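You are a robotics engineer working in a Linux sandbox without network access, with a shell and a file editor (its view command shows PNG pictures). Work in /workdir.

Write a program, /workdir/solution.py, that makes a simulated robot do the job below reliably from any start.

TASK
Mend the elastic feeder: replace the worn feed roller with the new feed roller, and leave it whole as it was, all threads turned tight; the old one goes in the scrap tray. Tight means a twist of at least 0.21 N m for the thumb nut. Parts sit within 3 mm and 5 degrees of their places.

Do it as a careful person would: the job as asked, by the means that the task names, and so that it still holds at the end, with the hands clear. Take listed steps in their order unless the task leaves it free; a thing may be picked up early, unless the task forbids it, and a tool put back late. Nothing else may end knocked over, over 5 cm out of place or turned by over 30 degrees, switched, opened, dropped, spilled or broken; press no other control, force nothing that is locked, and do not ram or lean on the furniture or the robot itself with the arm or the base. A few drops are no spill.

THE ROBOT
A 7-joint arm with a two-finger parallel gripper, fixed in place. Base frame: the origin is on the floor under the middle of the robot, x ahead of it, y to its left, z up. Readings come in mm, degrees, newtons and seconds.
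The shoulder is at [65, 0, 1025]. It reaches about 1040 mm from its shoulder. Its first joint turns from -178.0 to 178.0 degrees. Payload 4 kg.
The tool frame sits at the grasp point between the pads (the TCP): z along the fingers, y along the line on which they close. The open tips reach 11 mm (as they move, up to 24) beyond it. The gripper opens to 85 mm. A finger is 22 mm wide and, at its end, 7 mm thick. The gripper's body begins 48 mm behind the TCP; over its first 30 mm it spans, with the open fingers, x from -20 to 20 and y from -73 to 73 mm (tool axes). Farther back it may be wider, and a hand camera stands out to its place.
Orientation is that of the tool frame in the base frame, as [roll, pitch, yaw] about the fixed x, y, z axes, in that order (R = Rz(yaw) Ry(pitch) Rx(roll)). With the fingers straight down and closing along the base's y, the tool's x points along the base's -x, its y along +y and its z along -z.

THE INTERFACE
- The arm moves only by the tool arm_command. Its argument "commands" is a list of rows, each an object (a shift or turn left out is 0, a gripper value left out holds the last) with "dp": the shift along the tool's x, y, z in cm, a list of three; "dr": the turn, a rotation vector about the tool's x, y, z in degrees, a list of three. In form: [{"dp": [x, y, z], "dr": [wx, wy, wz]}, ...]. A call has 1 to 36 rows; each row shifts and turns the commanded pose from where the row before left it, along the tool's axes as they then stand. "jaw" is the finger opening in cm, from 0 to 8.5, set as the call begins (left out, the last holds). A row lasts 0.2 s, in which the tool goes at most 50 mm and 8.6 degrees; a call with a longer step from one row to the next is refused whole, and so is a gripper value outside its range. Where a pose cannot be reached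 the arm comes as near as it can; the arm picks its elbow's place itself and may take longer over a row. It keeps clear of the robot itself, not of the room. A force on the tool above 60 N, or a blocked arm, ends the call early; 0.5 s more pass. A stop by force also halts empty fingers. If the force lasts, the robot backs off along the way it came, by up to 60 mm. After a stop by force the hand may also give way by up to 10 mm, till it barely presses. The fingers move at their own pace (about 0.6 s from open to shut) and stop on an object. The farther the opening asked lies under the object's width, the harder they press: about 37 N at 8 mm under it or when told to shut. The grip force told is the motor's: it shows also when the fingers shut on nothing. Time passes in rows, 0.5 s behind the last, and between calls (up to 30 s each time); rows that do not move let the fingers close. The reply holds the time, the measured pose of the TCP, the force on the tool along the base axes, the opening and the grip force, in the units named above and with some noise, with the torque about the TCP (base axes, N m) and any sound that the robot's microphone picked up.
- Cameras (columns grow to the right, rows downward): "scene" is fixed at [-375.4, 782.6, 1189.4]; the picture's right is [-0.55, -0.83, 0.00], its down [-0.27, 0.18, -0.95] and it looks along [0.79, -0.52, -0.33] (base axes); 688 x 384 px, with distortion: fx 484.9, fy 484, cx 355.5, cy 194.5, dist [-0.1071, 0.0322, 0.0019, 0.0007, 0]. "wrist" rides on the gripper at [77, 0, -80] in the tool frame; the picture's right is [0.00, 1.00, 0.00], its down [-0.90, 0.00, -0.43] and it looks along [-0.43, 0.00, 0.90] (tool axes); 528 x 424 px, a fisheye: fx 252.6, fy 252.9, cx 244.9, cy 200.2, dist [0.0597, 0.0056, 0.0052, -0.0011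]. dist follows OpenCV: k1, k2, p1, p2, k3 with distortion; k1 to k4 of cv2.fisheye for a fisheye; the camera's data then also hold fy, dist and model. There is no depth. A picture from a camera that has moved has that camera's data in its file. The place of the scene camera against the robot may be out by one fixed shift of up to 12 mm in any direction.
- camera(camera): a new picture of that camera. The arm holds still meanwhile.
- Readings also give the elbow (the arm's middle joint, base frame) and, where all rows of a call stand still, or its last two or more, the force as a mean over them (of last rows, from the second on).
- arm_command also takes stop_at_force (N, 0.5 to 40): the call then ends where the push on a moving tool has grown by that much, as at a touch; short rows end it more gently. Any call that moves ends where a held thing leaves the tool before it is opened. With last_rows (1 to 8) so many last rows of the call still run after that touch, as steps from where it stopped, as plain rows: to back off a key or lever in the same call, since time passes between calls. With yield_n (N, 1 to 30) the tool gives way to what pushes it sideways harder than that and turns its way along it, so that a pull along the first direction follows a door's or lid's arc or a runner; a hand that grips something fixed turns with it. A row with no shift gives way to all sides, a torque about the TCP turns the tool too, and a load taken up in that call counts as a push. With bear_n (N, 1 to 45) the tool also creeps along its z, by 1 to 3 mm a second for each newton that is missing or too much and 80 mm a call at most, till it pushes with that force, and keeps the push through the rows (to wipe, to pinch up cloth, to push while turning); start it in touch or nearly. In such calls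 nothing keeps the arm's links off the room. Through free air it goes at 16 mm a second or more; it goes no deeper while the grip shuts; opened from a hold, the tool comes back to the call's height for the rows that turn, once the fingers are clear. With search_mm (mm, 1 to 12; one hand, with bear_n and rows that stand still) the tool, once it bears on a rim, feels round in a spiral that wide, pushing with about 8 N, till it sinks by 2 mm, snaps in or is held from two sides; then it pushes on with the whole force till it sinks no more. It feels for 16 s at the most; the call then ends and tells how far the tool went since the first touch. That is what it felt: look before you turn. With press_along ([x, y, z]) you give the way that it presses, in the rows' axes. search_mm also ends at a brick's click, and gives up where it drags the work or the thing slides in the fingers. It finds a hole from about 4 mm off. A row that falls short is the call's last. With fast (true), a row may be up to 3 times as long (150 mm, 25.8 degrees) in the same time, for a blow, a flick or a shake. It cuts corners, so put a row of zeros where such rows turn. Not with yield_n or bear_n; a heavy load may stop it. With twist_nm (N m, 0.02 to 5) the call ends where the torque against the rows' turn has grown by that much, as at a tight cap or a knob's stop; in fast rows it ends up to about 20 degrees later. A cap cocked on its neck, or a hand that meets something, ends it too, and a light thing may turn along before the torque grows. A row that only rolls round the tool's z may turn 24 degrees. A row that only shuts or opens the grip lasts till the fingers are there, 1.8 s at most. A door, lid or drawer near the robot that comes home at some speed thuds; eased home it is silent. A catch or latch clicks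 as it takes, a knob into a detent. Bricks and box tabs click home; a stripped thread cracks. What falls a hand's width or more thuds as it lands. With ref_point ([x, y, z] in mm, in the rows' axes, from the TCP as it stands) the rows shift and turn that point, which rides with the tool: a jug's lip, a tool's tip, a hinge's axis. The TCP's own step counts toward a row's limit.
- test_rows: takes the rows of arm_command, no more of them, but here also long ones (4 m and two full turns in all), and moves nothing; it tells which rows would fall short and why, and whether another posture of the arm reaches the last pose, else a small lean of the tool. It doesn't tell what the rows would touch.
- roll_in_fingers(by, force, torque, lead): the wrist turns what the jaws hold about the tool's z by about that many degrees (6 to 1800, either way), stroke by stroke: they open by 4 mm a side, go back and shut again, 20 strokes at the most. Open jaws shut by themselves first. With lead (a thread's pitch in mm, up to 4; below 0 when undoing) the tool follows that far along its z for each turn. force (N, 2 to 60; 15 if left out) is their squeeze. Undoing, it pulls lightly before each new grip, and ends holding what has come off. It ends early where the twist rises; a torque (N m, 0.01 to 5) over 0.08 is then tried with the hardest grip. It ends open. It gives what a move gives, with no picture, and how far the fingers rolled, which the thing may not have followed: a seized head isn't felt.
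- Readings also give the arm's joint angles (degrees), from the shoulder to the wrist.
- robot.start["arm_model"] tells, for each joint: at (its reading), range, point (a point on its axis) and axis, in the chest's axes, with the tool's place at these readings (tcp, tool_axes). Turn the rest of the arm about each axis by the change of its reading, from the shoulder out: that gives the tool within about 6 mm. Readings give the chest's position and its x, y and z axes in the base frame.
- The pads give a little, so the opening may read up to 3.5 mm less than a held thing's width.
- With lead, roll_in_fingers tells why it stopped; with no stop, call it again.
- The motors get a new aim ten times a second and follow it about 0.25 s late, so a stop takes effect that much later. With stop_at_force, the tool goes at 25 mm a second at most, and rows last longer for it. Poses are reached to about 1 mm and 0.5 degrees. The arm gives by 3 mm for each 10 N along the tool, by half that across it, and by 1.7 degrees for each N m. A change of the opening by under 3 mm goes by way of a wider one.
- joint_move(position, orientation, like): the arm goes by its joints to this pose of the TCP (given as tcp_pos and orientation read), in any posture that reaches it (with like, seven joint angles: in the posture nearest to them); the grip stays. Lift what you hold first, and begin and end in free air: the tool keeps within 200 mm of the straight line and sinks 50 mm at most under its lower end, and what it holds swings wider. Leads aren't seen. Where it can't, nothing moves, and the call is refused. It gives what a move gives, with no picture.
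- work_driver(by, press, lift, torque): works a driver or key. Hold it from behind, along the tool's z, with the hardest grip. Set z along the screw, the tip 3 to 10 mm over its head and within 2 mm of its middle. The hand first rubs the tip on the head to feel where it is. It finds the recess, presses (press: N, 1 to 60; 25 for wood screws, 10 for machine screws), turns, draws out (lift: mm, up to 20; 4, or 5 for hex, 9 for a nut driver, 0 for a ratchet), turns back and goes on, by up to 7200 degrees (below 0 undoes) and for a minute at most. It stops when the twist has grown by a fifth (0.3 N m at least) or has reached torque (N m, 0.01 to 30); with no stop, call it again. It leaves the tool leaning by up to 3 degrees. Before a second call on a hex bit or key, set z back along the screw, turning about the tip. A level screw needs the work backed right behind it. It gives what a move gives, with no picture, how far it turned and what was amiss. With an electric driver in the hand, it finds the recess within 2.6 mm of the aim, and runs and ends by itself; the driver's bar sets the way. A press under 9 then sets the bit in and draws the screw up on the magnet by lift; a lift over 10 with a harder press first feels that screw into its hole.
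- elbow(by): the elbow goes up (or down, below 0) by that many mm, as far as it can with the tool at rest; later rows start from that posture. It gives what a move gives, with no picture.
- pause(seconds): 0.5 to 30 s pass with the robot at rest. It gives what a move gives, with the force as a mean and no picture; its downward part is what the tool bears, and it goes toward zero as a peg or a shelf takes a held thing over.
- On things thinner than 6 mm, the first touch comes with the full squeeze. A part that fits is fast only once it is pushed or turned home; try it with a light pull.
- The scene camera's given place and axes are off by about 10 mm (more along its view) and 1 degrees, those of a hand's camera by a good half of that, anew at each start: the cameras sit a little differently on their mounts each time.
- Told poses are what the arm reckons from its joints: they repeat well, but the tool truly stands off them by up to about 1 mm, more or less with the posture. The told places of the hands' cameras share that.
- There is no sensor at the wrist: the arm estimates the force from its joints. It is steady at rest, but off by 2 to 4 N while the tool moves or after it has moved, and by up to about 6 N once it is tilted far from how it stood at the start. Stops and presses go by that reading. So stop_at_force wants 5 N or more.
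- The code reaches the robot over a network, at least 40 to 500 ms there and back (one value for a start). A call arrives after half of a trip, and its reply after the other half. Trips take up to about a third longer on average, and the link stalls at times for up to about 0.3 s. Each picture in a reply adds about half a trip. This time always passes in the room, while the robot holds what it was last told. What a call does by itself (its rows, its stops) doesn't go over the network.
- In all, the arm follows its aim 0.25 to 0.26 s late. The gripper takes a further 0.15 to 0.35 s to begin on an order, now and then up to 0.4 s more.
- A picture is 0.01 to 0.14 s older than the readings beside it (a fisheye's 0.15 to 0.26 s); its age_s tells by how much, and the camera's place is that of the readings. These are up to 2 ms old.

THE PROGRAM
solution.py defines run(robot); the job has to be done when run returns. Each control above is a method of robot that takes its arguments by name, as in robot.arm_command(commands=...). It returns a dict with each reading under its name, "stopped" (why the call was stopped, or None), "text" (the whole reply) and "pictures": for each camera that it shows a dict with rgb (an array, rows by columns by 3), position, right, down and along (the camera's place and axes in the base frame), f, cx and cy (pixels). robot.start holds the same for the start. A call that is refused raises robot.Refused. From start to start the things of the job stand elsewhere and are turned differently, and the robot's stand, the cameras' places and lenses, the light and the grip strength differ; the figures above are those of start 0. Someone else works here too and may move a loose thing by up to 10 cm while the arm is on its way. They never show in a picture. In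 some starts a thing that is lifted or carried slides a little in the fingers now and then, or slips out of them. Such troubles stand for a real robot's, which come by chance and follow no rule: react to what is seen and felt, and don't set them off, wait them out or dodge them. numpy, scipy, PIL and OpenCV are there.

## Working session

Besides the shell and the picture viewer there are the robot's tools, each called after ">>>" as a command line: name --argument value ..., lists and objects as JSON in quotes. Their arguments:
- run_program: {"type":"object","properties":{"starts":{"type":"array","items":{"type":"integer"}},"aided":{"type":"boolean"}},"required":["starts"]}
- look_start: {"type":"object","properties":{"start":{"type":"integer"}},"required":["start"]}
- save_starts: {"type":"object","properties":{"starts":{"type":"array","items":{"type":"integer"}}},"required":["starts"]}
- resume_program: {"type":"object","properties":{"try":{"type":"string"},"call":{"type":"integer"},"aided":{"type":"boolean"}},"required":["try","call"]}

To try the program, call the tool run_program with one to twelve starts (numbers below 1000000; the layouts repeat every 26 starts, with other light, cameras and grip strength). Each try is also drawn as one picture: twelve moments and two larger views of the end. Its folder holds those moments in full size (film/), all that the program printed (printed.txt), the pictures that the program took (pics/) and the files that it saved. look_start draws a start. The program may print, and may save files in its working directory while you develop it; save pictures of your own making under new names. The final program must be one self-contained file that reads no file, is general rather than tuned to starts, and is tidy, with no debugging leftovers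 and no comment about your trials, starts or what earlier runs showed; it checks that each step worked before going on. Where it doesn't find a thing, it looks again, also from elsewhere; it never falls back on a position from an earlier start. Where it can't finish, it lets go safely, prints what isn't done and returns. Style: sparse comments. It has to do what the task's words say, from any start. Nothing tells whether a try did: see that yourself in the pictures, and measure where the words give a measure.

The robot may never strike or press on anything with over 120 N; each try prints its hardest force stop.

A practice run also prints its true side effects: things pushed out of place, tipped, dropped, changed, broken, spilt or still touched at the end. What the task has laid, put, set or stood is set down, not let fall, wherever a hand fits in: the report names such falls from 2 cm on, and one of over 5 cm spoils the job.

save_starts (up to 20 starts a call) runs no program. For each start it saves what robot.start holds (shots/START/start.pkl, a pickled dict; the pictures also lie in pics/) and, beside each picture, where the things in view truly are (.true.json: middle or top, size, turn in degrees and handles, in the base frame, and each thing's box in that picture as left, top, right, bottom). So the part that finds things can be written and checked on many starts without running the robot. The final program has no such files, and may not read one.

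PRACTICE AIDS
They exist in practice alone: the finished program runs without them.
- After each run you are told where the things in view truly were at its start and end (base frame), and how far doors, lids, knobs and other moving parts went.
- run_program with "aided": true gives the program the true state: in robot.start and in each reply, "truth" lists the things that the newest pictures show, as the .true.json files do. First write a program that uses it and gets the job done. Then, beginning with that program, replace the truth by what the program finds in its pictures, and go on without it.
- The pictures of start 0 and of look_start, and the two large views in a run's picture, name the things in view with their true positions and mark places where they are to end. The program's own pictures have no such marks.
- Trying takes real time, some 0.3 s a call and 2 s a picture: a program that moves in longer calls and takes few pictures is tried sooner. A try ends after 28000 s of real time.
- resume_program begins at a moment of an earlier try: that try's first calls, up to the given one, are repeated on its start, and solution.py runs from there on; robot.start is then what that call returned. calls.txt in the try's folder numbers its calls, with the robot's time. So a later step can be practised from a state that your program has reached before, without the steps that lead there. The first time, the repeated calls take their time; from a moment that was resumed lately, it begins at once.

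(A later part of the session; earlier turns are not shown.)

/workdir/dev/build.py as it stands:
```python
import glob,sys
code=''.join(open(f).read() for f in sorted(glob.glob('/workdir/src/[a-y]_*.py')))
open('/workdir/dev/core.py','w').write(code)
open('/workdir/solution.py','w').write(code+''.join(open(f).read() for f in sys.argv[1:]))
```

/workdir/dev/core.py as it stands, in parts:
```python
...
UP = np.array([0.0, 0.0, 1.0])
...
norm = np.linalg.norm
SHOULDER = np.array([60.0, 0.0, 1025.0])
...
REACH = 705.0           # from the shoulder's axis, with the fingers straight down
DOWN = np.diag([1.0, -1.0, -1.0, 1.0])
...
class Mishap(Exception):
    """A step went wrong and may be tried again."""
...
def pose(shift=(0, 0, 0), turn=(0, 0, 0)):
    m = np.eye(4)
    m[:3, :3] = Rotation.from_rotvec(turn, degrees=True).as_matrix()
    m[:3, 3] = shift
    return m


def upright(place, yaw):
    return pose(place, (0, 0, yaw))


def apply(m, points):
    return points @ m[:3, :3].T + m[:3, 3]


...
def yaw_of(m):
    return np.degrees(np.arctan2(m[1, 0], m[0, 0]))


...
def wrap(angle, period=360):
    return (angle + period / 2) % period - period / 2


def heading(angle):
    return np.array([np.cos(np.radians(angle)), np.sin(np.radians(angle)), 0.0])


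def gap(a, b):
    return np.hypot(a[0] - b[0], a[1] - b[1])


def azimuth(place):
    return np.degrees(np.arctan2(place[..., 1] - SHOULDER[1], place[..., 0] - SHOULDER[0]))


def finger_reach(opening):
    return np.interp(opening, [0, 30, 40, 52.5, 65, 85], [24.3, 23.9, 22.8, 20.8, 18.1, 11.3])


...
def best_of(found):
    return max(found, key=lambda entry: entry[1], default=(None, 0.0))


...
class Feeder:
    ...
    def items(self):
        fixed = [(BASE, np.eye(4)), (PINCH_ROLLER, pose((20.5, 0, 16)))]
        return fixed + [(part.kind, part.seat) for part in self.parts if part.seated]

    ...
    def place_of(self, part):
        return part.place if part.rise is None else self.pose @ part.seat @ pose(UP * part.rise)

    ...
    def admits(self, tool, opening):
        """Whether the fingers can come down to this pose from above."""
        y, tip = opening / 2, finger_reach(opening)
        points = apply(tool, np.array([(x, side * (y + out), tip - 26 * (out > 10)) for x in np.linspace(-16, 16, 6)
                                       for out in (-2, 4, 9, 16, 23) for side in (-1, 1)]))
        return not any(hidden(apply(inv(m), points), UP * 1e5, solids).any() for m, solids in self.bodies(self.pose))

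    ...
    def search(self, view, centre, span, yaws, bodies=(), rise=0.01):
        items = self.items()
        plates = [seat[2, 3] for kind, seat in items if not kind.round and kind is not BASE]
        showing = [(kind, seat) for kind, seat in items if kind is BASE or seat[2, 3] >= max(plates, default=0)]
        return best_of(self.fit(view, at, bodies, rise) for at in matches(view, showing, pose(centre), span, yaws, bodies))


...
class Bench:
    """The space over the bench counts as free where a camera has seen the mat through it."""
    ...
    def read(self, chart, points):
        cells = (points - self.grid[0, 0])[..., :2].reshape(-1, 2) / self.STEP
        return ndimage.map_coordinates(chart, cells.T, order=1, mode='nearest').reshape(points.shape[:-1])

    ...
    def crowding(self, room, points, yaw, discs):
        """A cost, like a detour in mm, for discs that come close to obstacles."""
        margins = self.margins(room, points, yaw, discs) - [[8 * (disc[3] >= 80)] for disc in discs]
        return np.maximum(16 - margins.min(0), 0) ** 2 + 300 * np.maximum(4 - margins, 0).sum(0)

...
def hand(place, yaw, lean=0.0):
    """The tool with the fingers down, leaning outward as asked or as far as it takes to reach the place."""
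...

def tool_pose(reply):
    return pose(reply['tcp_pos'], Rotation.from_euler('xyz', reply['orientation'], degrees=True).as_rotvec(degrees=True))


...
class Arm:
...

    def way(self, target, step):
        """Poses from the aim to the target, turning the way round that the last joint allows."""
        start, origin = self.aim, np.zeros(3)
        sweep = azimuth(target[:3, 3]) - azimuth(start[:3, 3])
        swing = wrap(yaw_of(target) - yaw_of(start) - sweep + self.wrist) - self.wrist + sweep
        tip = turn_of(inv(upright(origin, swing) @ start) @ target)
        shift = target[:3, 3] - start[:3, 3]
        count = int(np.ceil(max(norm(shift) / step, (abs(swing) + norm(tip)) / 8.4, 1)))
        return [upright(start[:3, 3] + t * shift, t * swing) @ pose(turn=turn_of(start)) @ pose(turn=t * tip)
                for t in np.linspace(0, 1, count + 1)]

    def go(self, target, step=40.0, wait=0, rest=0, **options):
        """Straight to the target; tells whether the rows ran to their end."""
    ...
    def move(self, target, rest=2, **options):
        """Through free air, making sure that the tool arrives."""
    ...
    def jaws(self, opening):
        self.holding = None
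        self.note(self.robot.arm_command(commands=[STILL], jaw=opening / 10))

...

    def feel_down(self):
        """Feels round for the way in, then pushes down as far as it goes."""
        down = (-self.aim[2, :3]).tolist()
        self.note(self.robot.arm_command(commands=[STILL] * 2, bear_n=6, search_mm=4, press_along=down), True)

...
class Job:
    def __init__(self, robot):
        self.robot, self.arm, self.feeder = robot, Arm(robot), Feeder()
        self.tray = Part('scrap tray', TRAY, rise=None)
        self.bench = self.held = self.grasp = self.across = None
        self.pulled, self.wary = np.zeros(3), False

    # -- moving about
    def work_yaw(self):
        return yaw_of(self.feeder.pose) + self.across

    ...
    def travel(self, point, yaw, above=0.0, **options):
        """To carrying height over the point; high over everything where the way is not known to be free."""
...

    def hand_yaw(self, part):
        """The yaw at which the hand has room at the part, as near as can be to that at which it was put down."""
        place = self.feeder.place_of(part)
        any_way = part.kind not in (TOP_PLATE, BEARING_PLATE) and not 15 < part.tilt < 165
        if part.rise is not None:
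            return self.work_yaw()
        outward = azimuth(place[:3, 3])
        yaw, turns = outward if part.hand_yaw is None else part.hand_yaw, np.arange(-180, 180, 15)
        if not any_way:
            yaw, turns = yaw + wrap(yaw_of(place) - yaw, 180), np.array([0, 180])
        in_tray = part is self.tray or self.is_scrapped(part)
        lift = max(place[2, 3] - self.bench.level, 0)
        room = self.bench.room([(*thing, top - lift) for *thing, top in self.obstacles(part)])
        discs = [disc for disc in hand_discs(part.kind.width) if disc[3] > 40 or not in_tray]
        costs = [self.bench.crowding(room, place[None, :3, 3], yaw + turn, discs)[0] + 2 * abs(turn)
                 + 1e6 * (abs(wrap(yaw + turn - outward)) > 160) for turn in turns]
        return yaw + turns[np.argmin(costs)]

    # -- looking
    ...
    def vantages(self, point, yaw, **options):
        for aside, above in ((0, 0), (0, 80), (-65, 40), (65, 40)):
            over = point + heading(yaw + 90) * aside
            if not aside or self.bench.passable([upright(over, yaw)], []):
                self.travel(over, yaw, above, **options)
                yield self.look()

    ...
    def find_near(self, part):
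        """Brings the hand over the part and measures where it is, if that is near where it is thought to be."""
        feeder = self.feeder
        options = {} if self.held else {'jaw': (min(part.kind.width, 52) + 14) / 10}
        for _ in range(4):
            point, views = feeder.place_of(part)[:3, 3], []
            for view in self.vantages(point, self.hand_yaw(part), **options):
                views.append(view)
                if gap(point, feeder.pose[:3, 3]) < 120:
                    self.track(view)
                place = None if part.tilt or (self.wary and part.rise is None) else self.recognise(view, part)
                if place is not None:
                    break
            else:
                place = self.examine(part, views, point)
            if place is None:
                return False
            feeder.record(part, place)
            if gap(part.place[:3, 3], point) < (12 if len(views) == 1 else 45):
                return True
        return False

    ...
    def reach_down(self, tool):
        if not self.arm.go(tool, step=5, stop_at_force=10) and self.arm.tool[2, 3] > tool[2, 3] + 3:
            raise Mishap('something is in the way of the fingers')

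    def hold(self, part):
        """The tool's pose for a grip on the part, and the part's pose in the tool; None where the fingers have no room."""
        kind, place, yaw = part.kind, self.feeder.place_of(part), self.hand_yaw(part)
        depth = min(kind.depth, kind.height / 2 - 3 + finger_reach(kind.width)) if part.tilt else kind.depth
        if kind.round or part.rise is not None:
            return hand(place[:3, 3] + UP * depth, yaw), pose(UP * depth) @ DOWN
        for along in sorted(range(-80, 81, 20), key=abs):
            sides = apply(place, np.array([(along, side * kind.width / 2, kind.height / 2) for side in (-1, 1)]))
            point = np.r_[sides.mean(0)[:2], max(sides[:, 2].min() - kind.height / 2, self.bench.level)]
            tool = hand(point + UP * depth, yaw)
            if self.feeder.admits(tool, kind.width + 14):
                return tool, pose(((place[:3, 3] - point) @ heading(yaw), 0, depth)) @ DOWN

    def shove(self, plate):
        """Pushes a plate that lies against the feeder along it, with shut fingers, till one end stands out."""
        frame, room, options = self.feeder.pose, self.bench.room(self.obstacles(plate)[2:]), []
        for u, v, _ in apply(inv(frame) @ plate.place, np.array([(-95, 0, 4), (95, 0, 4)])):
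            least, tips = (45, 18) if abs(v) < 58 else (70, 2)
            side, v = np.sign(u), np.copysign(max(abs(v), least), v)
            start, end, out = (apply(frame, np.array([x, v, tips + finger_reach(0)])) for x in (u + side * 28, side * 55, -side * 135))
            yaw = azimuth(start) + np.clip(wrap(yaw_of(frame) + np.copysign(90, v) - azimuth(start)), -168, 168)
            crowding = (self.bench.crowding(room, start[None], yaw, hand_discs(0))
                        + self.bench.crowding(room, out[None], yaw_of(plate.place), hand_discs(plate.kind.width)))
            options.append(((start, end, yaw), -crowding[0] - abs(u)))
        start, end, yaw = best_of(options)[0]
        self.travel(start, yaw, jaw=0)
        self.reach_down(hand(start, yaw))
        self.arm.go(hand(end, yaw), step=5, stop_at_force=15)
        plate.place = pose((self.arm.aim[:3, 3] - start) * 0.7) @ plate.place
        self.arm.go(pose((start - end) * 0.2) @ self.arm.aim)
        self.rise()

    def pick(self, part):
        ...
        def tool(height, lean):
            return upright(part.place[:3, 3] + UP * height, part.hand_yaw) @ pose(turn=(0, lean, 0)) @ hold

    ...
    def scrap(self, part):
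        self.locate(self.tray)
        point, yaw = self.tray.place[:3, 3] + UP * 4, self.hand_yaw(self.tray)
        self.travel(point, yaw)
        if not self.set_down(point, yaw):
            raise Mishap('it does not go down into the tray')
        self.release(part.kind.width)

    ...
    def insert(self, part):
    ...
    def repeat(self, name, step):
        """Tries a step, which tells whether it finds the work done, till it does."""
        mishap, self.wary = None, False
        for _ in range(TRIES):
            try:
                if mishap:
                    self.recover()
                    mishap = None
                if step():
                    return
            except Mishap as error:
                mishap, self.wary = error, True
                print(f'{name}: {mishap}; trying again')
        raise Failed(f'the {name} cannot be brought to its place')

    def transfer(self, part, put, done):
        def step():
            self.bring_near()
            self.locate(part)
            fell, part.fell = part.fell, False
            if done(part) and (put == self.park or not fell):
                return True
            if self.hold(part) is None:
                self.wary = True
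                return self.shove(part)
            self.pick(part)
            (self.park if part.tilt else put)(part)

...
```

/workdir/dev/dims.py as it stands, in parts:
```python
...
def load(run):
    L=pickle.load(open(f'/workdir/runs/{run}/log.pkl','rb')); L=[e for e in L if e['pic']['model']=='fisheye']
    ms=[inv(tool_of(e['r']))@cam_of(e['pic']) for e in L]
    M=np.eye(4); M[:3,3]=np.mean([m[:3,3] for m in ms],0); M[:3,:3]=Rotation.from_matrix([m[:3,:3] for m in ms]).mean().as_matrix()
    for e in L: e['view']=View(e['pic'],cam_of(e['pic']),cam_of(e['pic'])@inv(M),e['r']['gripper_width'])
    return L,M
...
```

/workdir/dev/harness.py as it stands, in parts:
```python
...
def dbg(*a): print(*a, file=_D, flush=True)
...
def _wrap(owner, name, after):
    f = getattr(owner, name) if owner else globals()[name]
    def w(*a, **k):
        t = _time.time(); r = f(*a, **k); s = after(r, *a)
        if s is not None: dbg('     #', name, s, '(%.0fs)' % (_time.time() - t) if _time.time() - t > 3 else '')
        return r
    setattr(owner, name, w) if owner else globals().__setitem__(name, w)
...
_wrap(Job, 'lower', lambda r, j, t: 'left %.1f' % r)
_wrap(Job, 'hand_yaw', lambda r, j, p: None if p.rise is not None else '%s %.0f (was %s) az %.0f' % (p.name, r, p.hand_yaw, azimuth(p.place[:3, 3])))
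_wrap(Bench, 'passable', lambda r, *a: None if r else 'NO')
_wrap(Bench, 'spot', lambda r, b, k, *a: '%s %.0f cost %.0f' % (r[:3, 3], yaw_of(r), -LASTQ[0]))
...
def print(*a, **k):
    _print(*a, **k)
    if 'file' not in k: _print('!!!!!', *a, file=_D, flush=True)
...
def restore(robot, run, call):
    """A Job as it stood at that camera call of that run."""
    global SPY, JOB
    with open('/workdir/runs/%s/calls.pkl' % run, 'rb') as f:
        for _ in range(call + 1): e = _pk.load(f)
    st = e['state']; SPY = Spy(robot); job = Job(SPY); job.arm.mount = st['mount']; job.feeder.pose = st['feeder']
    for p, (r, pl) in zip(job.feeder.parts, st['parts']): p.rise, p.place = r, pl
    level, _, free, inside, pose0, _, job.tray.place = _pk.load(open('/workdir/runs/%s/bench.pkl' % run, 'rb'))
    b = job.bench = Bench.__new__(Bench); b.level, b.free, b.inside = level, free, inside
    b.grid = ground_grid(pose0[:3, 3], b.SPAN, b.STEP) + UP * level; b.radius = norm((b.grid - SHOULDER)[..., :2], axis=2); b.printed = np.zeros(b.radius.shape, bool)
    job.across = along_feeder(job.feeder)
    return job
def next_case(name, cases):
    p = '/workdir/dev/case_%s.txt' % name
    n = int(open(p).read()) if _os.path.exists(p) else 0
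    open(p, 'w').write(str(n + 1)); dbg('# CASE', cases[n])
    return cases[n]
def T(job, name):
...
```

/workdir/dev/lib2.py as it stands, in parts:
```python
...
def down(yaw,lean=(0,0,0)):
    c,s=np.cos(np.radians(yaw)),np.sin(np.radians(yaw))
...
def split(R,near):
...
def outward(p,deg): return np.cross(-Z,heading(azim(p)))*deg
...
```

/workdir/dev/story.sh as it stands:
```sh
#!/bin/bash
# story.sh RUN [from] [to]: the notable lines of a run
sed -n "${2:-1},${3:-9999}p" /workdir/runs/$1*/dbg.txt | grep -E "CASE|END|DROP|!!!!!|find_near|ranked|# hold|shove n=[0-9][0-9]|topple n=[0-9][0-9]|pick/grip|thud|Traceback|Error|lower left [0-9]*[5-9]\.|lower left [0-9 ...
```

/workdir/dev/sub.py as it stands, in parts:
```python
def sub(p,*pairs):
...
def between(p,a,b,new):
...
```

>>> resume_program --try "019_start6" --call 109 --aided true

```text
start 6: the program ran to its end; ended at 536 s after 75 calls; force stops 0; side effects: none; picture: runs/031_start6/film.png
truly, at the start (base frame, mm): elastic feeder base middle [635.0, -39.0, 754.0], turned -145.0 degrees; feed roller middle [532.0, -220.0, 719.0], turned -154.0 degrees; pinch roller middle [618.0, -51.0, 735.0], turned -145.0 degrees; bearing plate middle [635.0, -39.0, 758.0], turned -145.0 degrees; top plate middle [635.0, -39.0, 781.0], turned -145.0 degrees; hand wheel middle [652.0, -27.0, 794.0], turned -145.0 degrees; thumb nut middle [699.0, 6.0, 792.0], turned -145.0 degrees; thumb nut middle [571.0, -83.0, 792.0], turned -145.0 degrees; worn feed roller middle [652.0, -27.0, 735.0], turned -145.0 degrees; scrap top [292.0, -251.0, 708.0], turned -95.0 degrees
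truly, at the end (base frame, mm): elastic feeder base middle [635.0, -39.0, 754.0], turned -145.0 degrees; feed roller middle [532.0, -220.0, 719.0], turned -154.0 degrees; pinch roller middle [618.0, -51.0, 735.0], turned -145.0 degrees; bearing plate middle [635.0, -40.0, 758.0], turned -145.0 degrees; top plate middle [635.0, -39.0, 781.0], turned 34.0 degrees; hand wheel middle [466.0, -262.0, 713.0], turned -145.0 degrees; thumb nut middle [649.0, -186.0, 711.0], turned 144.0 degrees; thumb nut middle [547.0, -130.0, 711.0], turned -156.0 degrees; scrap top [292.0, -251.0, 708.0], turned -95.0 degrees; poly mailer middle [834.0, -226.0, 734.0], its own corners [[776.0, -460.0, 733.0], [1071.0, -190.0, 735.0], [891.0, 8.0, 733.0], [596.0, -262.0, 733.0]], 100% lying open; iron plug middle [785.0, 191.0, 725.0], turned 45.0 degrees; banded mailer bundle middle [835.0, -227.0, 718.0], turned 41.0 degrees; scrap tray middle [292.0, -251.0, 720.0], turned -95.0 degrees
top plate: test; trying again
```

>>> resume_program --try "019_start6" --call 151 --aided true

```text
start 6: the program ran to its end; ended at 651 s after 111 calls; force stops 0; side effects: mailer white is still touched; picture: runs/032_start6/film.png
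truly, at the start (base frame, mm): elastic feeder base middle [635.0, -39.0, 754.0], turned -145.0 degrees; feed roller middle [532.0, -220.0, 719.0], turned -154.0 degrees; pinch roller middle [618.0, -51.0, 735.0], turned -145.0 degrees; bearing plate middle [635.0, -39.0, 758.0], turned -145.0 degrees; top plate middle [635.0, -39.0, 781.0], turned -145.0 degrees; hand wheel middle [652.0, -27.0, 794.0], turned -145.0 degrees; thumb nut middle [699.0, 6.0, 792.0], turned -145.0 degrees; thumb nut middle [571.0, -83.0, 792.0], turned -145.0 degrees; worn feed roller middle [652.0, -27.0, 735.0], turned -145.0 degrees; scrap top [292.0, -251.0, 708.0], turned -95.0 degrees
truly, at the end (base frame, mm): 
bearing plate: test; trying again
bearing plate: it slipped from the fingers; trying again
bearing plate: the arm did not get to its place; trying again
bearing plate: the arm did not get to its place; trying again
bearing plate: the arm did not get to its place; trying again
bearing plate: the arm did not get to its place; trying again
bearing plate: the arm did not get to its place; trying again
bearing plate: the arm did not get to its place; trying again
bearing plate: something is in the way of the fingers; trying again
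the bearing plate cannot be brought to its place
```

```bash
cd /workdir; for r in 030 031 032; do dev/story.sh $r 1 9999 130 | grep -v "test;"; done
```

```text
# CASE (109, -5, -18, -3)
3 grip 52.0
!!!!! top plate: the arm did not get to its place; trying again
!!!!! the top plate cannot be brought to its place
# END (-5, -18, -3) ['top plate v/z [ -4. -84.   3.] tilt 180 yaw 0']
# CASE (109, 0, -42, 0)
3 grip 52.0
# ranked 0.45 ['[614.  -6. 742.] 57 q0.62', '[611. -13. 736.] 42 q0.27']
# find_near True top plate rise None tilt 57 true [611.0, -5.0, 744.0] err - yaw -145.0/34.8 tilt 57 (42s)
# hold NO ROOM 
22 430 shove n=14 sf=15 [656.0, 29.8, 748.2] [179.7, -0.3, 125.1] F [1.7, 0.2, 1.2] w 0.0 j7 82   
# ranked 0.45 ['[567. -20. 720.] 0 q0.72', '[520. -52. 720.] 0 q0.35']
# find_near True top plate rise None tilt 0 true [566.0, -21.0, 724.0] err [ 0.9  1.5 -0.1] yaw -146.0/34.5 tilt 0 (16s)
# hold along -80 
40 grip 52.0
# ranked 0.45 ['[581.  72. 704.] 0 q0.68', '[533.  39. 704.] 1 q0.34']
# find_near True top plate rise None tilt 0 true [580.0, 71.0, 708.0] err [0.7 0.9 1. ] yaw 34.0/34.3 tilt 0 (10s)
64 grip 52.0
# find_near True top plate rise 0.0 tilt 0 true [635.0, -39.0, 781.0] err [0.7 0.8 1. ] yaw 34.0/-145.3 tilt 0 
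# END (0, -42, 0) ['top plate v/z [ 1.  0. 76.] tilt 0 yaw -1']
# CASE (151, 4, 10, 2)
3 grip 52.0
# ranked 0.45 ['[670. -90. 719.] 29 q0.72']
# ranked 0.45 ['[670. -90. 717.] 29 q0.81']
# find_near True bearing plate rise None tilt 29 true [670.0, -92.0, 720.0] err - yaw -145.0/34.7 tilt 150 (24s)
# hold NO ROOM 
34 507 shove n=14 sf=15 [631.2, -125.6, 732.1] [-179.9, 0.2, -55.4] F [-0.9, 0.5, -0.3] w 0.0 j7 -73   
# ranked 0.45 ['[725. -70. 715.] 19 q0.84', '[758. -47. 715.] 19 q0.29']
# find_near True bearing plate rise None tilt 19 true [724.0, -72.0, 717.0] err - yaw -146.0/34.4 tilt 161 (14s)
# hold along -80 
52 grip 51.2
!!!!! bearing plate: it slipped from the fingers; trying again
!!!!! bearing plate: the arm did not get to its place; trying again
# ranked 0.45 ['[733. -79. 705.] 2 q0.76', '[767. -57. 710.] 8 q0.28']
# ranked 0.45 ['[733. -79. 705.] 2 q0.80', '[767. -58. 705.] 1 q0.33']
# find_near True bearing plate rise None tilt 0  (25s)
# hold along 60 
!!!!! bearing plate: something is in the way of the fingers; trying again
!!!!! the bearing plate cannot be brought to its place
# END (4, 10, 2) []
```

```bash
cd /workdir; grep -m1 -B9 "did not get" runs/030*/dbg.txt | cut -c1-230; echo; grep -m1 -B7 -A1 "slipped" runs/032*/dbg.txt | cut -c1-260;  grep -m1 -B7 "did not get" runs/032*/dbg.txt | cut -c1-230; tail -8 runs/032*/dbg.txt | cut -c1-230
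```

```text
     # track True q0.74 [636.7 -38.4 705. ] -145.2 true [635.0, -39.0, 754.0] err [1.7 0.6 1.5] yaw -145.0/-145.2 tilt 0 
 15 384 vantages/travel/move n=2 [594.8, 34.0, 926.2] [-179.7, 0.1, -148.0] F [1.0, 0.4, 1.3] w 66.4 j7 163   
 16 385 vantages/travel/move n=1 [596.9, 33.9, 927.1] [179.8, -0.3, -148.4] F [0.8, 0.3, -0.5] w 66.4 j7 163   
 17 386 vantages/travel/move n=3 jaw=6.6 [596.9, 33.8, 887.5] [179.8, -0.3, -148.4] F [0.7, 1.3, 1.0] w 66.4 j7 162   
 18 pic vantages/look/look
     # track True q0.65 [636.4 -38.5 705. ] -145.3 true [635.0, -39.0, 754.0] err [1.4 0.5 1.5] yaw -145.0/-145.3 tilt 0 
 19 388 vantages/travel/move n=6 jaw=6.6 [648.0, -49.8, 886.8] [179.6, -0.2, -148.4] F [0.0, 1.1, -0.4] w 66.4 j7 176  {'out of reach, approached as far as the arm can': 'row 4 (row 4: joint 7 at its end (1 is at the shoulder); sh
 20 389 vantages/travel/move n=3 jaw=6.6 [647.8, -52.2, 886.5] [179.7, -0.2, -148.9] F [0.3, 0.2, -0.1] w 66.4 j7 175  {'out of reach, approached as far as the arm can': 'row 1 (row 1: joint 7 at its end (1 is at the shoulder); sh
 21 390 vantages/travel/move n=3 jaw=6.6 [647.8, -52.9, 886.7] [179.7, -0.2, -148.9] F [-0.2, 0.0, -0.8] w 66.4 j7 175  {'out of reach, approached as far as the arm can': 'row 1 (row 1: joint 7 at its end (1 is at the shoulder); s
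!!!!! top plate: the arm did not get to its place; trying again

 48 535 pick/travel/move n=4 [672.0, -7.7, 1029.8] [180.0, 0.0, 34.9] F [-0.3, 0.4, -1.4] w 66.4 j7 16   
 49 536 pick/travel/move n=3 [789.9, -25.9, 1030.0] [171.8, -10.6, 35.6] F [0.7, -0.8, -0.6] w 66.4 j7 29   
     # passable NO 
 50 544 pick/travel/move n=7 jaw=6.6 sf=15 [790.4, -26.2, 846.6] [177.8, -2.3, 34.6] F [0.0, 0.9, 0.1] w 66.4 j7 28   
 51 550 pick/reach_down n=24 sf=10 [789.9, -26.8, 726.4] [178.9, -0.7, 34.7] F [-0.1, 1.8, -0.3] w 66.4 j7 28   
 52 552 pick/grip/jaws n=1 jaw=0.0 [790.6, -26.7, 727.2] [179.0, -0.4, 34.5] F [-0.3, -0.7, -0.4] w 51.2 j7 28   
 53 553 pick/rise n=11 [791.5, -25.9, 754.5] [178.9, -0.8, 34.6] F [-1.8, 1.4, 0.0] w 0.0 j7 28 stopped in row 4: the held thing left the tool; the commanded pose is now the measured one  
!!!!! bearing plate: it slipped from the fingers; trying again
 54 555 recover/release/open_round n=5 jaw=6.6 [790.6, -26.1, 752.9] [179.0, -0.6, 34.6] F [0.4, -0.4, -1.0] w 66.4 j7 28   
 58 562 vantages/travel/move n=25 [790.0, -26.7, 1029.6] [172.9, -9.6, 24.0] F [-0.1, 0.6, -1.0] w 66.4 j7 24  {'out of reach, approached as far as the arm can': 'row 2 (row 2: joint 4 at its end (1 is at the shoulder); short by 1
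 59 563 vantages/travel/move n=24 [788.7, -26.7, 1028.8] [173.0, -9.6, 20.7] F [0.9, -1.1, -0.9] w 66.4 j7 20  {'out of reach, approached as far as the arm can': 'row 1 (row 1: joint 4 at its end (1 is at the shoulder); short by 2
 60 563 vantages/travel/move n=23 [787.1, -26.0, 1028.6] [173.0, -9.5, 16.8] F [1.2, -1.2, 0.5] w 66.4 j7 16  {'out of reach, approached as far as the arm can': 'row 1 (row 1: joint 4 at its end (1 is at the shoulder); short by 2.
     # passable NO 
 61 565 vantages/travel/move n=24 jaw=6.6 sf=15 [785.0, -27.0, 1014.7] [173.9, -9.0, 5.8] F [0.8, -0.2, 0.3] w 66.4 j7 6  {'out of reach, approached as far as the arm can': 'row 2 (row 2: joint 4 at its end (1 is at the shoulder);
 62 566 vantages/travel/move n=22 jaw=6.6 sf=15 [783.6, -26.4, 1005.7] [173.9, -8.9, -1.6] F [0.4, -1.2, 0.7] w 66.4 j7 -3  {'out of reach, approached as far as the arm can': 'row 2 (row 2: joint 4 at its end (1 is at the shoulder
 63 567 vantages/travel/move n=21 jaw=6.6 sf=15 [781.4, -25.8, 996.8] [174.6, -8.6, -9.3] F [0.8, 0.0, 0.1] w 66.4 j7 -10  {'out of reach, approached as far as the arm can': 'row 2 (row 2: joint 4 at its end (1 is at the shoulder)
!!!!! bearing plate: the arm did not get to its place; trying again
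108 636 pick/travel/move n=4 [698.4, -25.0, 1030.5] [179.7, 0.1, -148.1] F [1.1, 1.6, -1.3] w 66.4 j7 -161   
109 637 pick/travel/move n=3 [783.5, -48.2, 1029.7] [-173.1, 10.1, -147.9] F [0.0, -0.4, -0.3] w 66.4 j7 -153   
     # passable NO 
110 646 pick/travel/move n=7 jaw=6.6 sf=15 [784.1, -47.5, 847.1] [-179.0, 1.7, -148.5] F [-0.8, 0.4, 0.2] w 66.4 j7 -153   
111 651 pick/reach_down n=25 sf=10 [786.8, -48.9, 751.5] [-179.1, 0.7, -148.9] F [-0.4, 0.5, 1.0] w 66.9 j7 -156 stopped in row 24: the force on the tool changed by as much as was asked; the commanded pose now lies on the row's li
!!!!! bearing plate: something is in the way of the fingers; trying again
!!!!! the bearing plate cannot be brought to its place
# END (4, 10, 2) []
```

```bash
cd /workdir; cat > /tmp/e4.py <<'EOF'
import sys; sys.path.insert(0,'/workdir/dev')
from sub import *
between('e_arm.py','    def way(','    def go(','''    def way(self, target, step):
        """Poses from the aim to the target, turning the way round that the last joint allows."""
        (lean, yaw), (end_lean, end_yaw) = lean_and_yaw(self.aim), lean_and_yaw(target)
        start, end = self.aim[:3, 3], target[:3, 3]
        sweep = azimuth(end) - azimuth(start)
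        swing = wrap(end_yaw - yaw - sweep + self.wrist) - self.wrist + sweep
        count = int(np.ceil(max(norm(end - start) / step, (abs(swing) + norm(end_lean - lean)) / 8.4, 1)))
        return [pose(start + t * (end - start), lean + t * (end_lean - lean)) @ pose(turn=UP * (yaw + t * swing)) @ DOWN
                for t in np.linspace(0, 1, count + 1)]

''')
sub('e_arm.py',('''def tool_pose(reply):''','''def lean_and_yaw(tool):
    axis = np.cross(tool[:3, 2], UP)
    lean = axis * np.degrees(np.arctan2(norm(axis), -tool[2, 2])) / (norm(axis) + 1e-12)
    return lean, yaw_of(pose(turn=-lean) @ tool)


def within_wrist(place, yaw, limit):
    """The yaw, or the nearest one that is no farther than the limit from straight outward."""
    return azimuth(place) + np.clip(wrap(yaw - azimuth(place)), -limit, limit)


def tool_pose(reply):'''))
sub('g_job.py',('self.travel(over, yaw, above, **options)','self.travel(over, within_wrist(over, yaw, 165), above, **options)'),
('azimuth(start) + np.clip(wrap(yaw_of(frame) + np.copysign(90, v) - azimuth(start)), -168, 168)','within_wrist(start, yaw_of(frame) + np.copysign(90, v), 165)'),
('''    def hand_yaw(self, part):
        """The yaw at which the hand has room at the part, as near as can be to that at which it was put down."""''',
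'''    def hand_yaws(self, part):
        """Yaws for the hand at the part, first those with room and near that at which it was put down."""'''),
('''            return self.work_yaw()
        outward''','''            return [self.work_yaw()]
        outward'''),
('''        costs = [self.bench.crowding(room, place[None, :3, 3], yaw + turn, discs)[0] + 2 * abs(turn)
                 + 1e6 * (abs(wrap(yaw + turn - outward)) > 160) for turn in turns]
        return yaw + turns[np.argmin(costs)]
''','''        return sorted((yaw + turn for turn in turns if abs(wrap(yaw + turn - outward)) < 160),
                      key=lambda to: self.bench.crowding(room, place[None, :3, 3], to, discs)[0] + 2 * abs(to - yaw))
'''),
('self.vantages(point, self.hand_yaw(part), **options)','self.vantages(point, self.hand_yaws(part)[0], **options)'),
('self.hand_yaw(self.tray)','self.hand_yaws(self.tray)[0]'),
('''        self.pulled, self.wary = np.zeros(3), False
''','''        self.pulled, self.wary, self.blocked = np.zeros(3), False, []
'''),
('mishap, self.wary = None, False','mishap, self.wary, self.blocked = None, False, []'),
('''            raise Mishap('something is in the way of the fingers')''','''            self.blocked.append(tool)
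            raise Mishap('something is in the way of the fingers')'''),
('''            if self.hold(part) is None:
                self.wary = True
                return self.shove(part)
''','''            if self.hold(part) is None:
                return self.shove(part)
'''),
('''            options.append(((start, end, yaw), -crowding[0] - abs(u)))
        start, end, yaw = best_of(options)[0]
''','''            beyond = max(gap(start, SHOULDER) - REACH, gap(out, SHOULDER) - REACH, 0)
            options.append(((start, end, yaw), -crowding[0] - abs(u) - 10 * beyond - 1e6 * self.is_blocked(hand(start, yaw))))
        (start, end, yaw), self.wary = best_of(options)[0], True
'''))
between('g_job.py','    def hold(','    def shove(','''    def is_blocked(self, tool):
        return any(gap(tool[:3, 3], old[:3, 3]) < 12 and abs(wrap(yaw_of(tool) - yaw_of(old), 180)) < 20 for old in self.blocked)

    def holds(self, part):
        """Ways to grip the part, the best first: the tool's pose and the part's pose in the tool."""
        kind, place, yaws = part.kind, self.feeder.place_of(part), self.hand_yaws(part)
        depth = min(kind.depth, kind.height / 2 - 3 + finger_reach(kind.width)) if part.tilt else kind.depth
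        if kind.round or part.rise is not None:
            yield from ((hand(place[:3, 3] + UP * depth, yaw), pose(UP * depth) @ DOWN) for yaw in yaws)
            return
        for along in sorted(range(-80, 81, 20), key=abs):
            sides = apply(place, np.array([(along, side * kind.width / 2, kind.height / 2) for side in (-1, 1)]))
            point = np.r_[sides.mean(0)[:2], max(sides[:, 2].min() - kind.height / 2, self.bench.level)]
            yield hand(point + UP * depth, yaws[0]), pose(((place[:3, 3] - point) @ heading(yaws[0]), 0, depth)) @ DOWN

    def hold(self, part):
        """The best grip with room for the fingers; None for a plate that has first to be shoved off the feeder."""
        holds = sorted(self.holds(part), key=lambda hold: self.is_blocked(hold[0]))
        free = (hold for hold in holds if part.rise is not None or self.feeder.admits(hold[0], part.kind.width + 14))
        return next(free, holds[0] if part.kind.round else None)

''')
EOF
python /tmp/e4.py; python - <<'EOF'
p='/workdir/dev/harness.py'; s=open(p).read()
s=s.replace("_wrap(Job, 'hand_yaw', lambda r, j, p: None if p.rise is not None else '%s %.0f (was %s) az %.0f' % (p.name, r, p.hand_yaw, azimuth(p.place[:3, 3])))\n","")
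open(p,'w').write(s)
EOF
python dev/build.py; cd dev; python - <<'EOF'
from core import *
rng=np.random.default_rng(0)
for i in range(5):
    t=pose((1,2,3),np.r_[rng.normal(0,25,2),0])@upright((0,0,0),rng.uniform(-180,180))@DOWN
    l,y=lean_and_yaw(t); print(np.abs(pose((1,2,3),l)@pose(turn=UP*y)@DOWN-t).max().round(9),end=' ')
print(lean_and_yaw(DOWN))
EOF
cd ..; for s in 1 30 34 45; do echo -n "$s: "; grep -A8 -E "===== take off the (top|bearing|hand|gear|thumb)|===== put the worn" runs/014_start$s/dbg.txt | grep -E "pic vantages" | awk '{printf "%s ",$1}'; grep -m1 "# track" runs/014_start$s/dbg.txt | cut -c20-60; done
```

```text
0.0 0.0 0.0 0.0 0.0 (array([ 0., -0.,  0.]), np.float64(0.0))
1: 28 55 86 119 134 149 163 177 0.67 [ 485.6 -494.2  704.2] 166.7 true [4
30: 28 42 73 105 119 135 152 166 0.67 [500.5 380.3 704.4] -25.8 true [500.
34: 29 44 75 106 121 140 154 168 0.68 [ 490.8 -148.4  703.8] -156.7 true [
45: 29 44 75 107 121 136 151 166 0.65 [ 443.2 -483.7  702.8] -72.7 true [4
```

```bash
cd /workdir; cat > dev/x_multi.py <<'EOF'
def run(robot):
    R, call, which, drops = next_case('multi', [
      ('014_start34', 106, 'top', [(3, 8, 1), (-5, -18, -3), (10, 30, 6), (0, -42, 0), (-15, 54, -12), (40, 25, -30), (0, 0.8, 0), (120, 10, 60)]),
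      ('014_start34', 154, 'bearing', [(4, 10, 2), (-6, -24, 4), (0, 38, 0), (12, -55, -20), (30, 20, 35), (-110, 0, 10), (0, 1, 0), (0, -5, 90)]),
      ('014_start34', 121, 'gear', [(-20.5, 1.5, 0), (-20.5, -4, 0), (-10, 20, 0), (-50, 5, 0), (-30, -38, 0), (0, 62, 0), (-85, 10, 0), (-110, 0, 0)]),
      ('014_start34', 168, 'worn', [(-20.5, 2, 0), (-20.5, -6, 0), (0, 20, 0), (-50, 0, 0), (-30, -38, 0), (0, 62, 0), (-85, 10, 0), (20, 5, 0)]),
      ('014_start34', 29, 'wheel', [(-20.5, 2, 0), (-20.5, -6, 0), (0, 20, 0), (30, 0, 0), (-30, -38, 0), (0, 62, 0), (-70, 10, 0), (-115, 5, 0)]),
    ])
    job = restore(robot, R, call); f, arm = job.feeder, job.arm
    part = f.gears[0] if which == 'gear' else getattr(f, which)
    first = []; bring = job.bring_near
    def once():
        if first: first.pop(); raise Mishap('test')
        bring()
    job.bring_near = once
    for u, v, turn in drops:
        dbg('# DROP', (u, v, turn))
        job.pick(part); p = apply(f.pose, np.array([u, v, 0.]))
        job.travel(p, job.work_yaw() + turn); arm.jaws(part.kind.width + 6); arm.move(arm.aim, rest=8); first.append(1)
        try: job.transfer(part, job.insert, lambda part: part.seated)
        except Failed as e: print(e); break
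        finally: dbg('# END', T(job, part.name))
EOF
sed -i 's/dbg(.# CASE., cases\[n\])/dbg("# CASE", n)/' dev/harness.py
cat > dev/story.sh <<'EOF'
#!/usr/bin/env python3
# story.sh RUN [from] [to]: the notable lines of a run, short
import sys,re,glob
L=open(glob.glob('/workdir/runs/%s*/dbg.txt'%sys.argv[1])[0]).read().split('\n'); a=int(sys.argv[2]) if len(sys.argv)>2 else 0; b=int(sys.argv[3]) if len(sys.argv)>3 else 99999
out='';n='';prev=''
for l in L:
    m=re.match(r' *(\d+) ',l)
    if m and not l.startswith('     #'): n=m.group(1)
    if n and not a<=int(n)<=b: continue
    s=None
    if 'DROP' in l: s='\n'+l.strip(' #')
    elif '# END' in l: s=re.sub(r"[a-z ]+ v/z","",l[2:])
    elif l.startswith('!!!!!') and 'test' not in l: s='!!%s %s'%(n,l[6:].replace('; trying again','')[:90])
    elif '# ranked' in l: s='q'+'/'.join(re.findall(r'q0(\.\d+)',l))
    elif '# find_near' in l:
        m=re.search(r'find_near (\w+) (.*) rise (\S+) tilt (\d+) ?(?:true (\[.*?\]) err (\S+|\[.*?\]) yaw \S+ tilt (\d+))?',l)
        s='%s@%s r%s t%s/%s%s'%('found' if m.group(1)=='True' else 'NOTFOUND',n,m.group(3)[:4].replace('None','-'),m.group(4),m.group(7),'' if not m.group(6) or m.group(6)=='-' or max(abs(float(x)) for x in m.group(6)[1:-1].split())<2.5 else ' err'+m.group(6))
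    elif '# hold' in l: s=l.strip(' #')[5:]
    elif re.search(r'shove n=\d\d',l): s='shove'+(' STOP' if 'stopped' in l else '')
    elif 'topple n=' in l: s='topple'
    elif 'quarter_turn/grip' in l: s='quarter'
    elif 'pick/grip' in l: s='grip%.0f'%float(re.search(r' w ([\d.]+)',l).group(1))
    elif 'feel_down' in l: s='feel'
    elif 'survey/look' in l and int(n)>30: s='survey'
    elif 'Error' in l or 'Traceback' in l: s=l
    if s and s!=prev: out+=s+'; '; prev=s
print(out)
EOF
python dev/build.py dev/harness.py dev/x_multi.py
```

```text
(no output)
```

>>> resume_program --try "014_start34" --call 106 --aided true

```text
start 34: the program crashed; ended at 342 s after 9 calls; force stops 0; side effects: none; picture: runs/033_start34/film.png
truly, at the start (base frame, mm): elastic feeder base middle [491.0, -149.0, 754.0], turned -157.0 degrees; feed roller middle [313.0, -113.0, 719.0], turned -152.0 degrees; pinch roller middle [473.0, -157.0, 735.0], turned -157.0 degrees; bearing plate middle [491.0, -149.0, 758.0], turned -157.0 degrees; top plate middle [491.0, -149.0, 781.0], turned -157.0 degrees; hand wheel middle [510.0, -141.0, 794.0], turned -157.0 degrees; thumb nut middle [563.0, -118.0, 792.0], turned -157.0 degrees; thumb nut middle [420.0, -180.0, 792.0], turned -157.0 degrees; worn feed roller middle [510.0, -141.0, 735.0], turned -157.0 degrees; scrap top [318.0, -332.0, 708.0], turned -135.0 degrees
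truly, at the end (base frame, mm): elastic feeder base middle [491.0, -149.0, 754.0], turned -157.0 degrees; feed roller middle [313.0, -113.0, 719.0], turned -152.0 degrees; bearing plate middle [491.0, -149.0, 758.0], turned -157.0 degrees; gear middle [510.0, -141.0, 768.0], turned -156.0 degrees; gear middle [472.0, -157.0, 768.0], turned -151.0 degrees; top plate middle [500.0, -193.0, 743.0], turned -157.0 degrees; hand wheel middle [422.0, -286.0, 713.0], turned -141.0 degrees; thumb nut middle [440.0, -348.0, 711.0], turned -146.0 degrees; thumb nut middle [601.0, 71.0, 711.0], turned -157.0 degrees; scrap top [318.0, -332.0, 708.0], turned -135.0 degrees; scrap tray middle [318.0, -332.0, 720.0], turned -135.0 degrees; poly mailer middle [833.0, -225.0, 734.0], its own corners [[775.0, -459.0, 733.0], [1070.0, -190.0, 735.0], [891.0, 9.0, 733.0], [596.0, -260.0, 733.0]], 100% lying open; banded mailer bundle middle [834.0, -226.0, 718.0], turned 41.0 degrees
top plate: test; trying again
Traceback (most recent call last):
  File "solution.py", line 1752, in run
    try: job.transfer(part, job.insert, lambda part: part.seated)
         ~~~~~~~~~~~~^^^^^^^^^^^^^^^^^^^^^^^^^^^^^^^^^^^^^^^^^^^^
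  File "solution.py", line 1540, in transfer
    self.repeat(part.name, step)
    ~~~~~~~~~~~^^^^^^^^^^^^^^^^^
  File "solution.py", line 1521, in repeat
    if step():
       ~~~~^^
  File "solution.py", line 1531, in step
    self.locate(part)
    ~~~~~~~~~~~^^^^^^
  File "solution.py", line 1218, in locate
    if self.find_near(part):
       ~~~~~~~~~~~~~~^^^^^^
  File "solution.py", line 1666, in w
    t = _time.time(); r = f(*a, **k); s = after(r, *a)
                          ~^^^^^^^^^
  File "solution.py", line 1201, in find_near
    for view in self.vantages(point, self.hand_yaws(part)[0], **options):
                                     ~~~~~~~~~~~~~~^^^^^^
  File "solution.py", line 1078, in hand_yaws
    room = self.bench.room([(*thing, top - lift) for *thing, top in self.obstacles(part)])
  File "solution.py", line 705, in room
    return {height: depth_in(free & ~np.any([cells for cells, top in taken if top > height], 0)) * self.STEP
                             ~~~~~^~~~~~~~~~~~~~~~~~~~~~~~~~~~~~~~~~~~~~~~~~~~~~~~~~~~~~~~~~~~~
ValueError: operands could not be broadcast together with shapes (301,301) (321,321) 

During handling of the above exception, another exception occurred:

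Traceback (most recent call last):
  File "solution.py", line 1754, in run
    finally: dbg('# END', T(job, part.name))
                          ~^^^^^^^^^^^^^^^^
  File "solution.py", line 1732, in T
    return ['%s v/z %s tilt %s yaw %.0f' % (t['name'], apply(inv(job.feeder.pose), np.array(t['centre'])).round(), t['tilt'], wrap(t['yaw'] - yaw_of(job.feeder.pose), 180)) for t in SPY.truth if t['name'] == name]
                                                                                                                                                                                      ^^^^^^^^^
TypeError: 'NoneType' object is not iterable
```

```bash
cd /workdir; dev/story.sh 033
```

```text
DROP (3, 8, 1); grip52; 
```

```bash
cd /workdir; python - <<'EOF'
p='/workdir/dev/harness.py'; s=open(p).read()
s=s.replace("    b = job.bench = Bench.__new__(Bench);","    n = (321 - len(inside)) // 2; inside = np.pad(inside, n, 'edge'); free = {h: np.pad(m, n) for h, m in free.items()}\n    b = job.bench = Bench.__new__(Bench);")
s=s.replace("for t in SPY.truth if t['name'] == name]","for t in SPY.truth or [] if t['name'] == name]")
open(p,'w').write(s)
EOF
echo 0 > dev/case_multi.txt; python dev/build.py dev/harness.py dev/x_multi.py
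```

```text
(no output)
```

>>> resume_program --try "014_start34" --call 106 --aided true

```text
start 34: the program crashed; ended at 342 s after 9 calls; force stops 0; side effects: none; picture: runs/034_start34/film.png
truly, at the start (base frame, mm): elastic feeder base middle [491.0, -149.0, 754.0], turned -157.0 degrees; feed roller middle [313.0, -113.0, 719.0], turned -152.0 degrees; pinch roller middle [473.0, -157.0, 735.0], turned -157.0 degrees; bearing plate middle [491.0, -149.0, 758.0], turned -157.0 degrees; top plate middle [491.0, -149.0, 781.0], turned -157.0 degrees; hand wheel middle [510.0, -141.0, 794.0], turned -157.0 degrees; thumb nut middle [563.0, -118.0, 792.0], turned -157.0 degrees; thumb nut middle [420.0, -180.0, 792.0], turned -157.0 degrees; worn feed roller middle [510.0, -141.0, 735.0], turned -157.0 degrees; scrap top [318.0, -332.0, 708.0], turned -135.0 degrees
truly, at the end (base frame, mm): elastic feeder base middle [491.0, -149.0, 754.0], turned -157.0 degrees; feed roller middle [313.0, -113.0, 719.0], turned -152.0 degrees; bearing plate middle [491.0, -149.0, 758.0], turned -157.0 degrees; gear middle [510.0, -141.0, 768.0], turned -157.0 degrees; gear middle [472.0, -157.0, 768.0], turned -149.0 degrees; top plate middle [500.0, -190.0, 744.0], turned -157.0 degrees; hand wheel middle [422.0, -286.0, 713.0], turned -141.0 degrees; thumb nut middle [440.0, -348.0, 711.0], turned -146.0 degrees; thumb nut middle [601.0, 71.0, 711.0], turned -157.0 degrees; scrap top [318.0, -332.0, 708.0], turned -135.0 degrees; scrap tray middle [318.0, -332.0, 720.0], turned -135.0 degrees; poly mailer middle [833.0, -225.0, 734.0], its own corners [[775.0, -459.0, 733.0], [1070.0, -190.0, 735.0], [891.0, 9.0, 733.0], [596.0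, -260.0, 733.0]], 100% lying open; banded mailer bundle middle [834.0, -226.0, 718.0], turned 41.0 degrees
top plate: test; trying again
Traceback (most recent call last):
  File "solution.py", line 1753, in run
    try: job.transfer(part, job.insert, lambda part: part.seated)
         ~~~~~~~~~~~~^^^^^^^^^^^^^^^^^^^^^^^^^^^^^^^^^^^^^^^^^^^^
  File "solution.py", line 1540, in transfer
    self.repeat(part.name, step)
    ~~~~~~~~~~~^^^^^^^^^^^^^^^^^
  File "solution.py", line 1521, in repeat
    if step():
       ~~~~^^
  File "solution.py", line 1531, in step
    self.locate(part)
    ~~~~~~~~~~~^^^^^^
  File "solution.py", line 1218, in locate
    if self.find_near(part):
       ~~~~~~~~~~~~~~^^^^^^
  File "solution.py", line 1666, in w
    t = _time.time(); r = f(*a, **k); s = after(r, *a)
                          ~^^^^^^^^^
  File "solution.py", line 1201, in find_near
    for view in self.vantages(point, self.hand_yaws(part)[0], **options):
                                     ~~~~~~~~~~~~~~^^^^^^
  File "solution.py", line 1078, in hand_yaws
    room = self.bench.room([(*thing, top - lift) for *thing, top in self.obstacles(part)])
  File "solution.py", line 705, in room
    return {height: depth_in(free & ~np.any([cells for cells, top in taken if top > height], 0)) * self.STEP
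                             ~~~~~^~~~~~~~~~~~~~~~~~~~~~~~~~~~~~~~~~~~~~~~~~~~~~~~~~~~~~~~~~~~~
ValueError: operands could not be broadcast together with shapes (605,605) (321,321)
```

```bash
cd /workdir; dev/story.sh 034
```

```text
DROP (3, 8, 1); grip52; END []; 
```

```bash
cd /workdir; python - <<'EOF'
import pickle
for r in ('014_start34','019_start6'):
    b=pickle.load(open('runs/%s/bench.pkl'%r,'rb')); print(b[0],b[1],{h:m.shape for h,m in b[2].items()},getattr(b[3],'shape',None),b[4][:3,3])
EOF
grep -n "SPAN" dev/src_014/d_bench.py | head -3
```

```text
703.7999989094749 [-258.81220176 -898.39480987  703.79999891] {0: (301, 301), 25: (301, 301), 45: (301, 301), 80: (301, 301), 115: (301, 301)} (17, 1, 2) [ 491.18779824 -148.39480987  703.79999891]
705.0000013699308 [-163.76571933 -838.59853215  705.00000137] {0: (321, 321), 5: (321, 321), 25: (321, 321), 45: (321, 321), 80: (321, 321), 115: (321, 321)} (321, 321) [636.23428067 -38.59853215 705.00000137]
22:    STEP, SPAN = 5.0, 750.0
26:        self.grid = ground_grid(centre, self.SPAN, self.STEP) + UP * self.level
```

```bash
cd /workdir; python dev/build.py dev/harness.py
```

```text
(no output)
```

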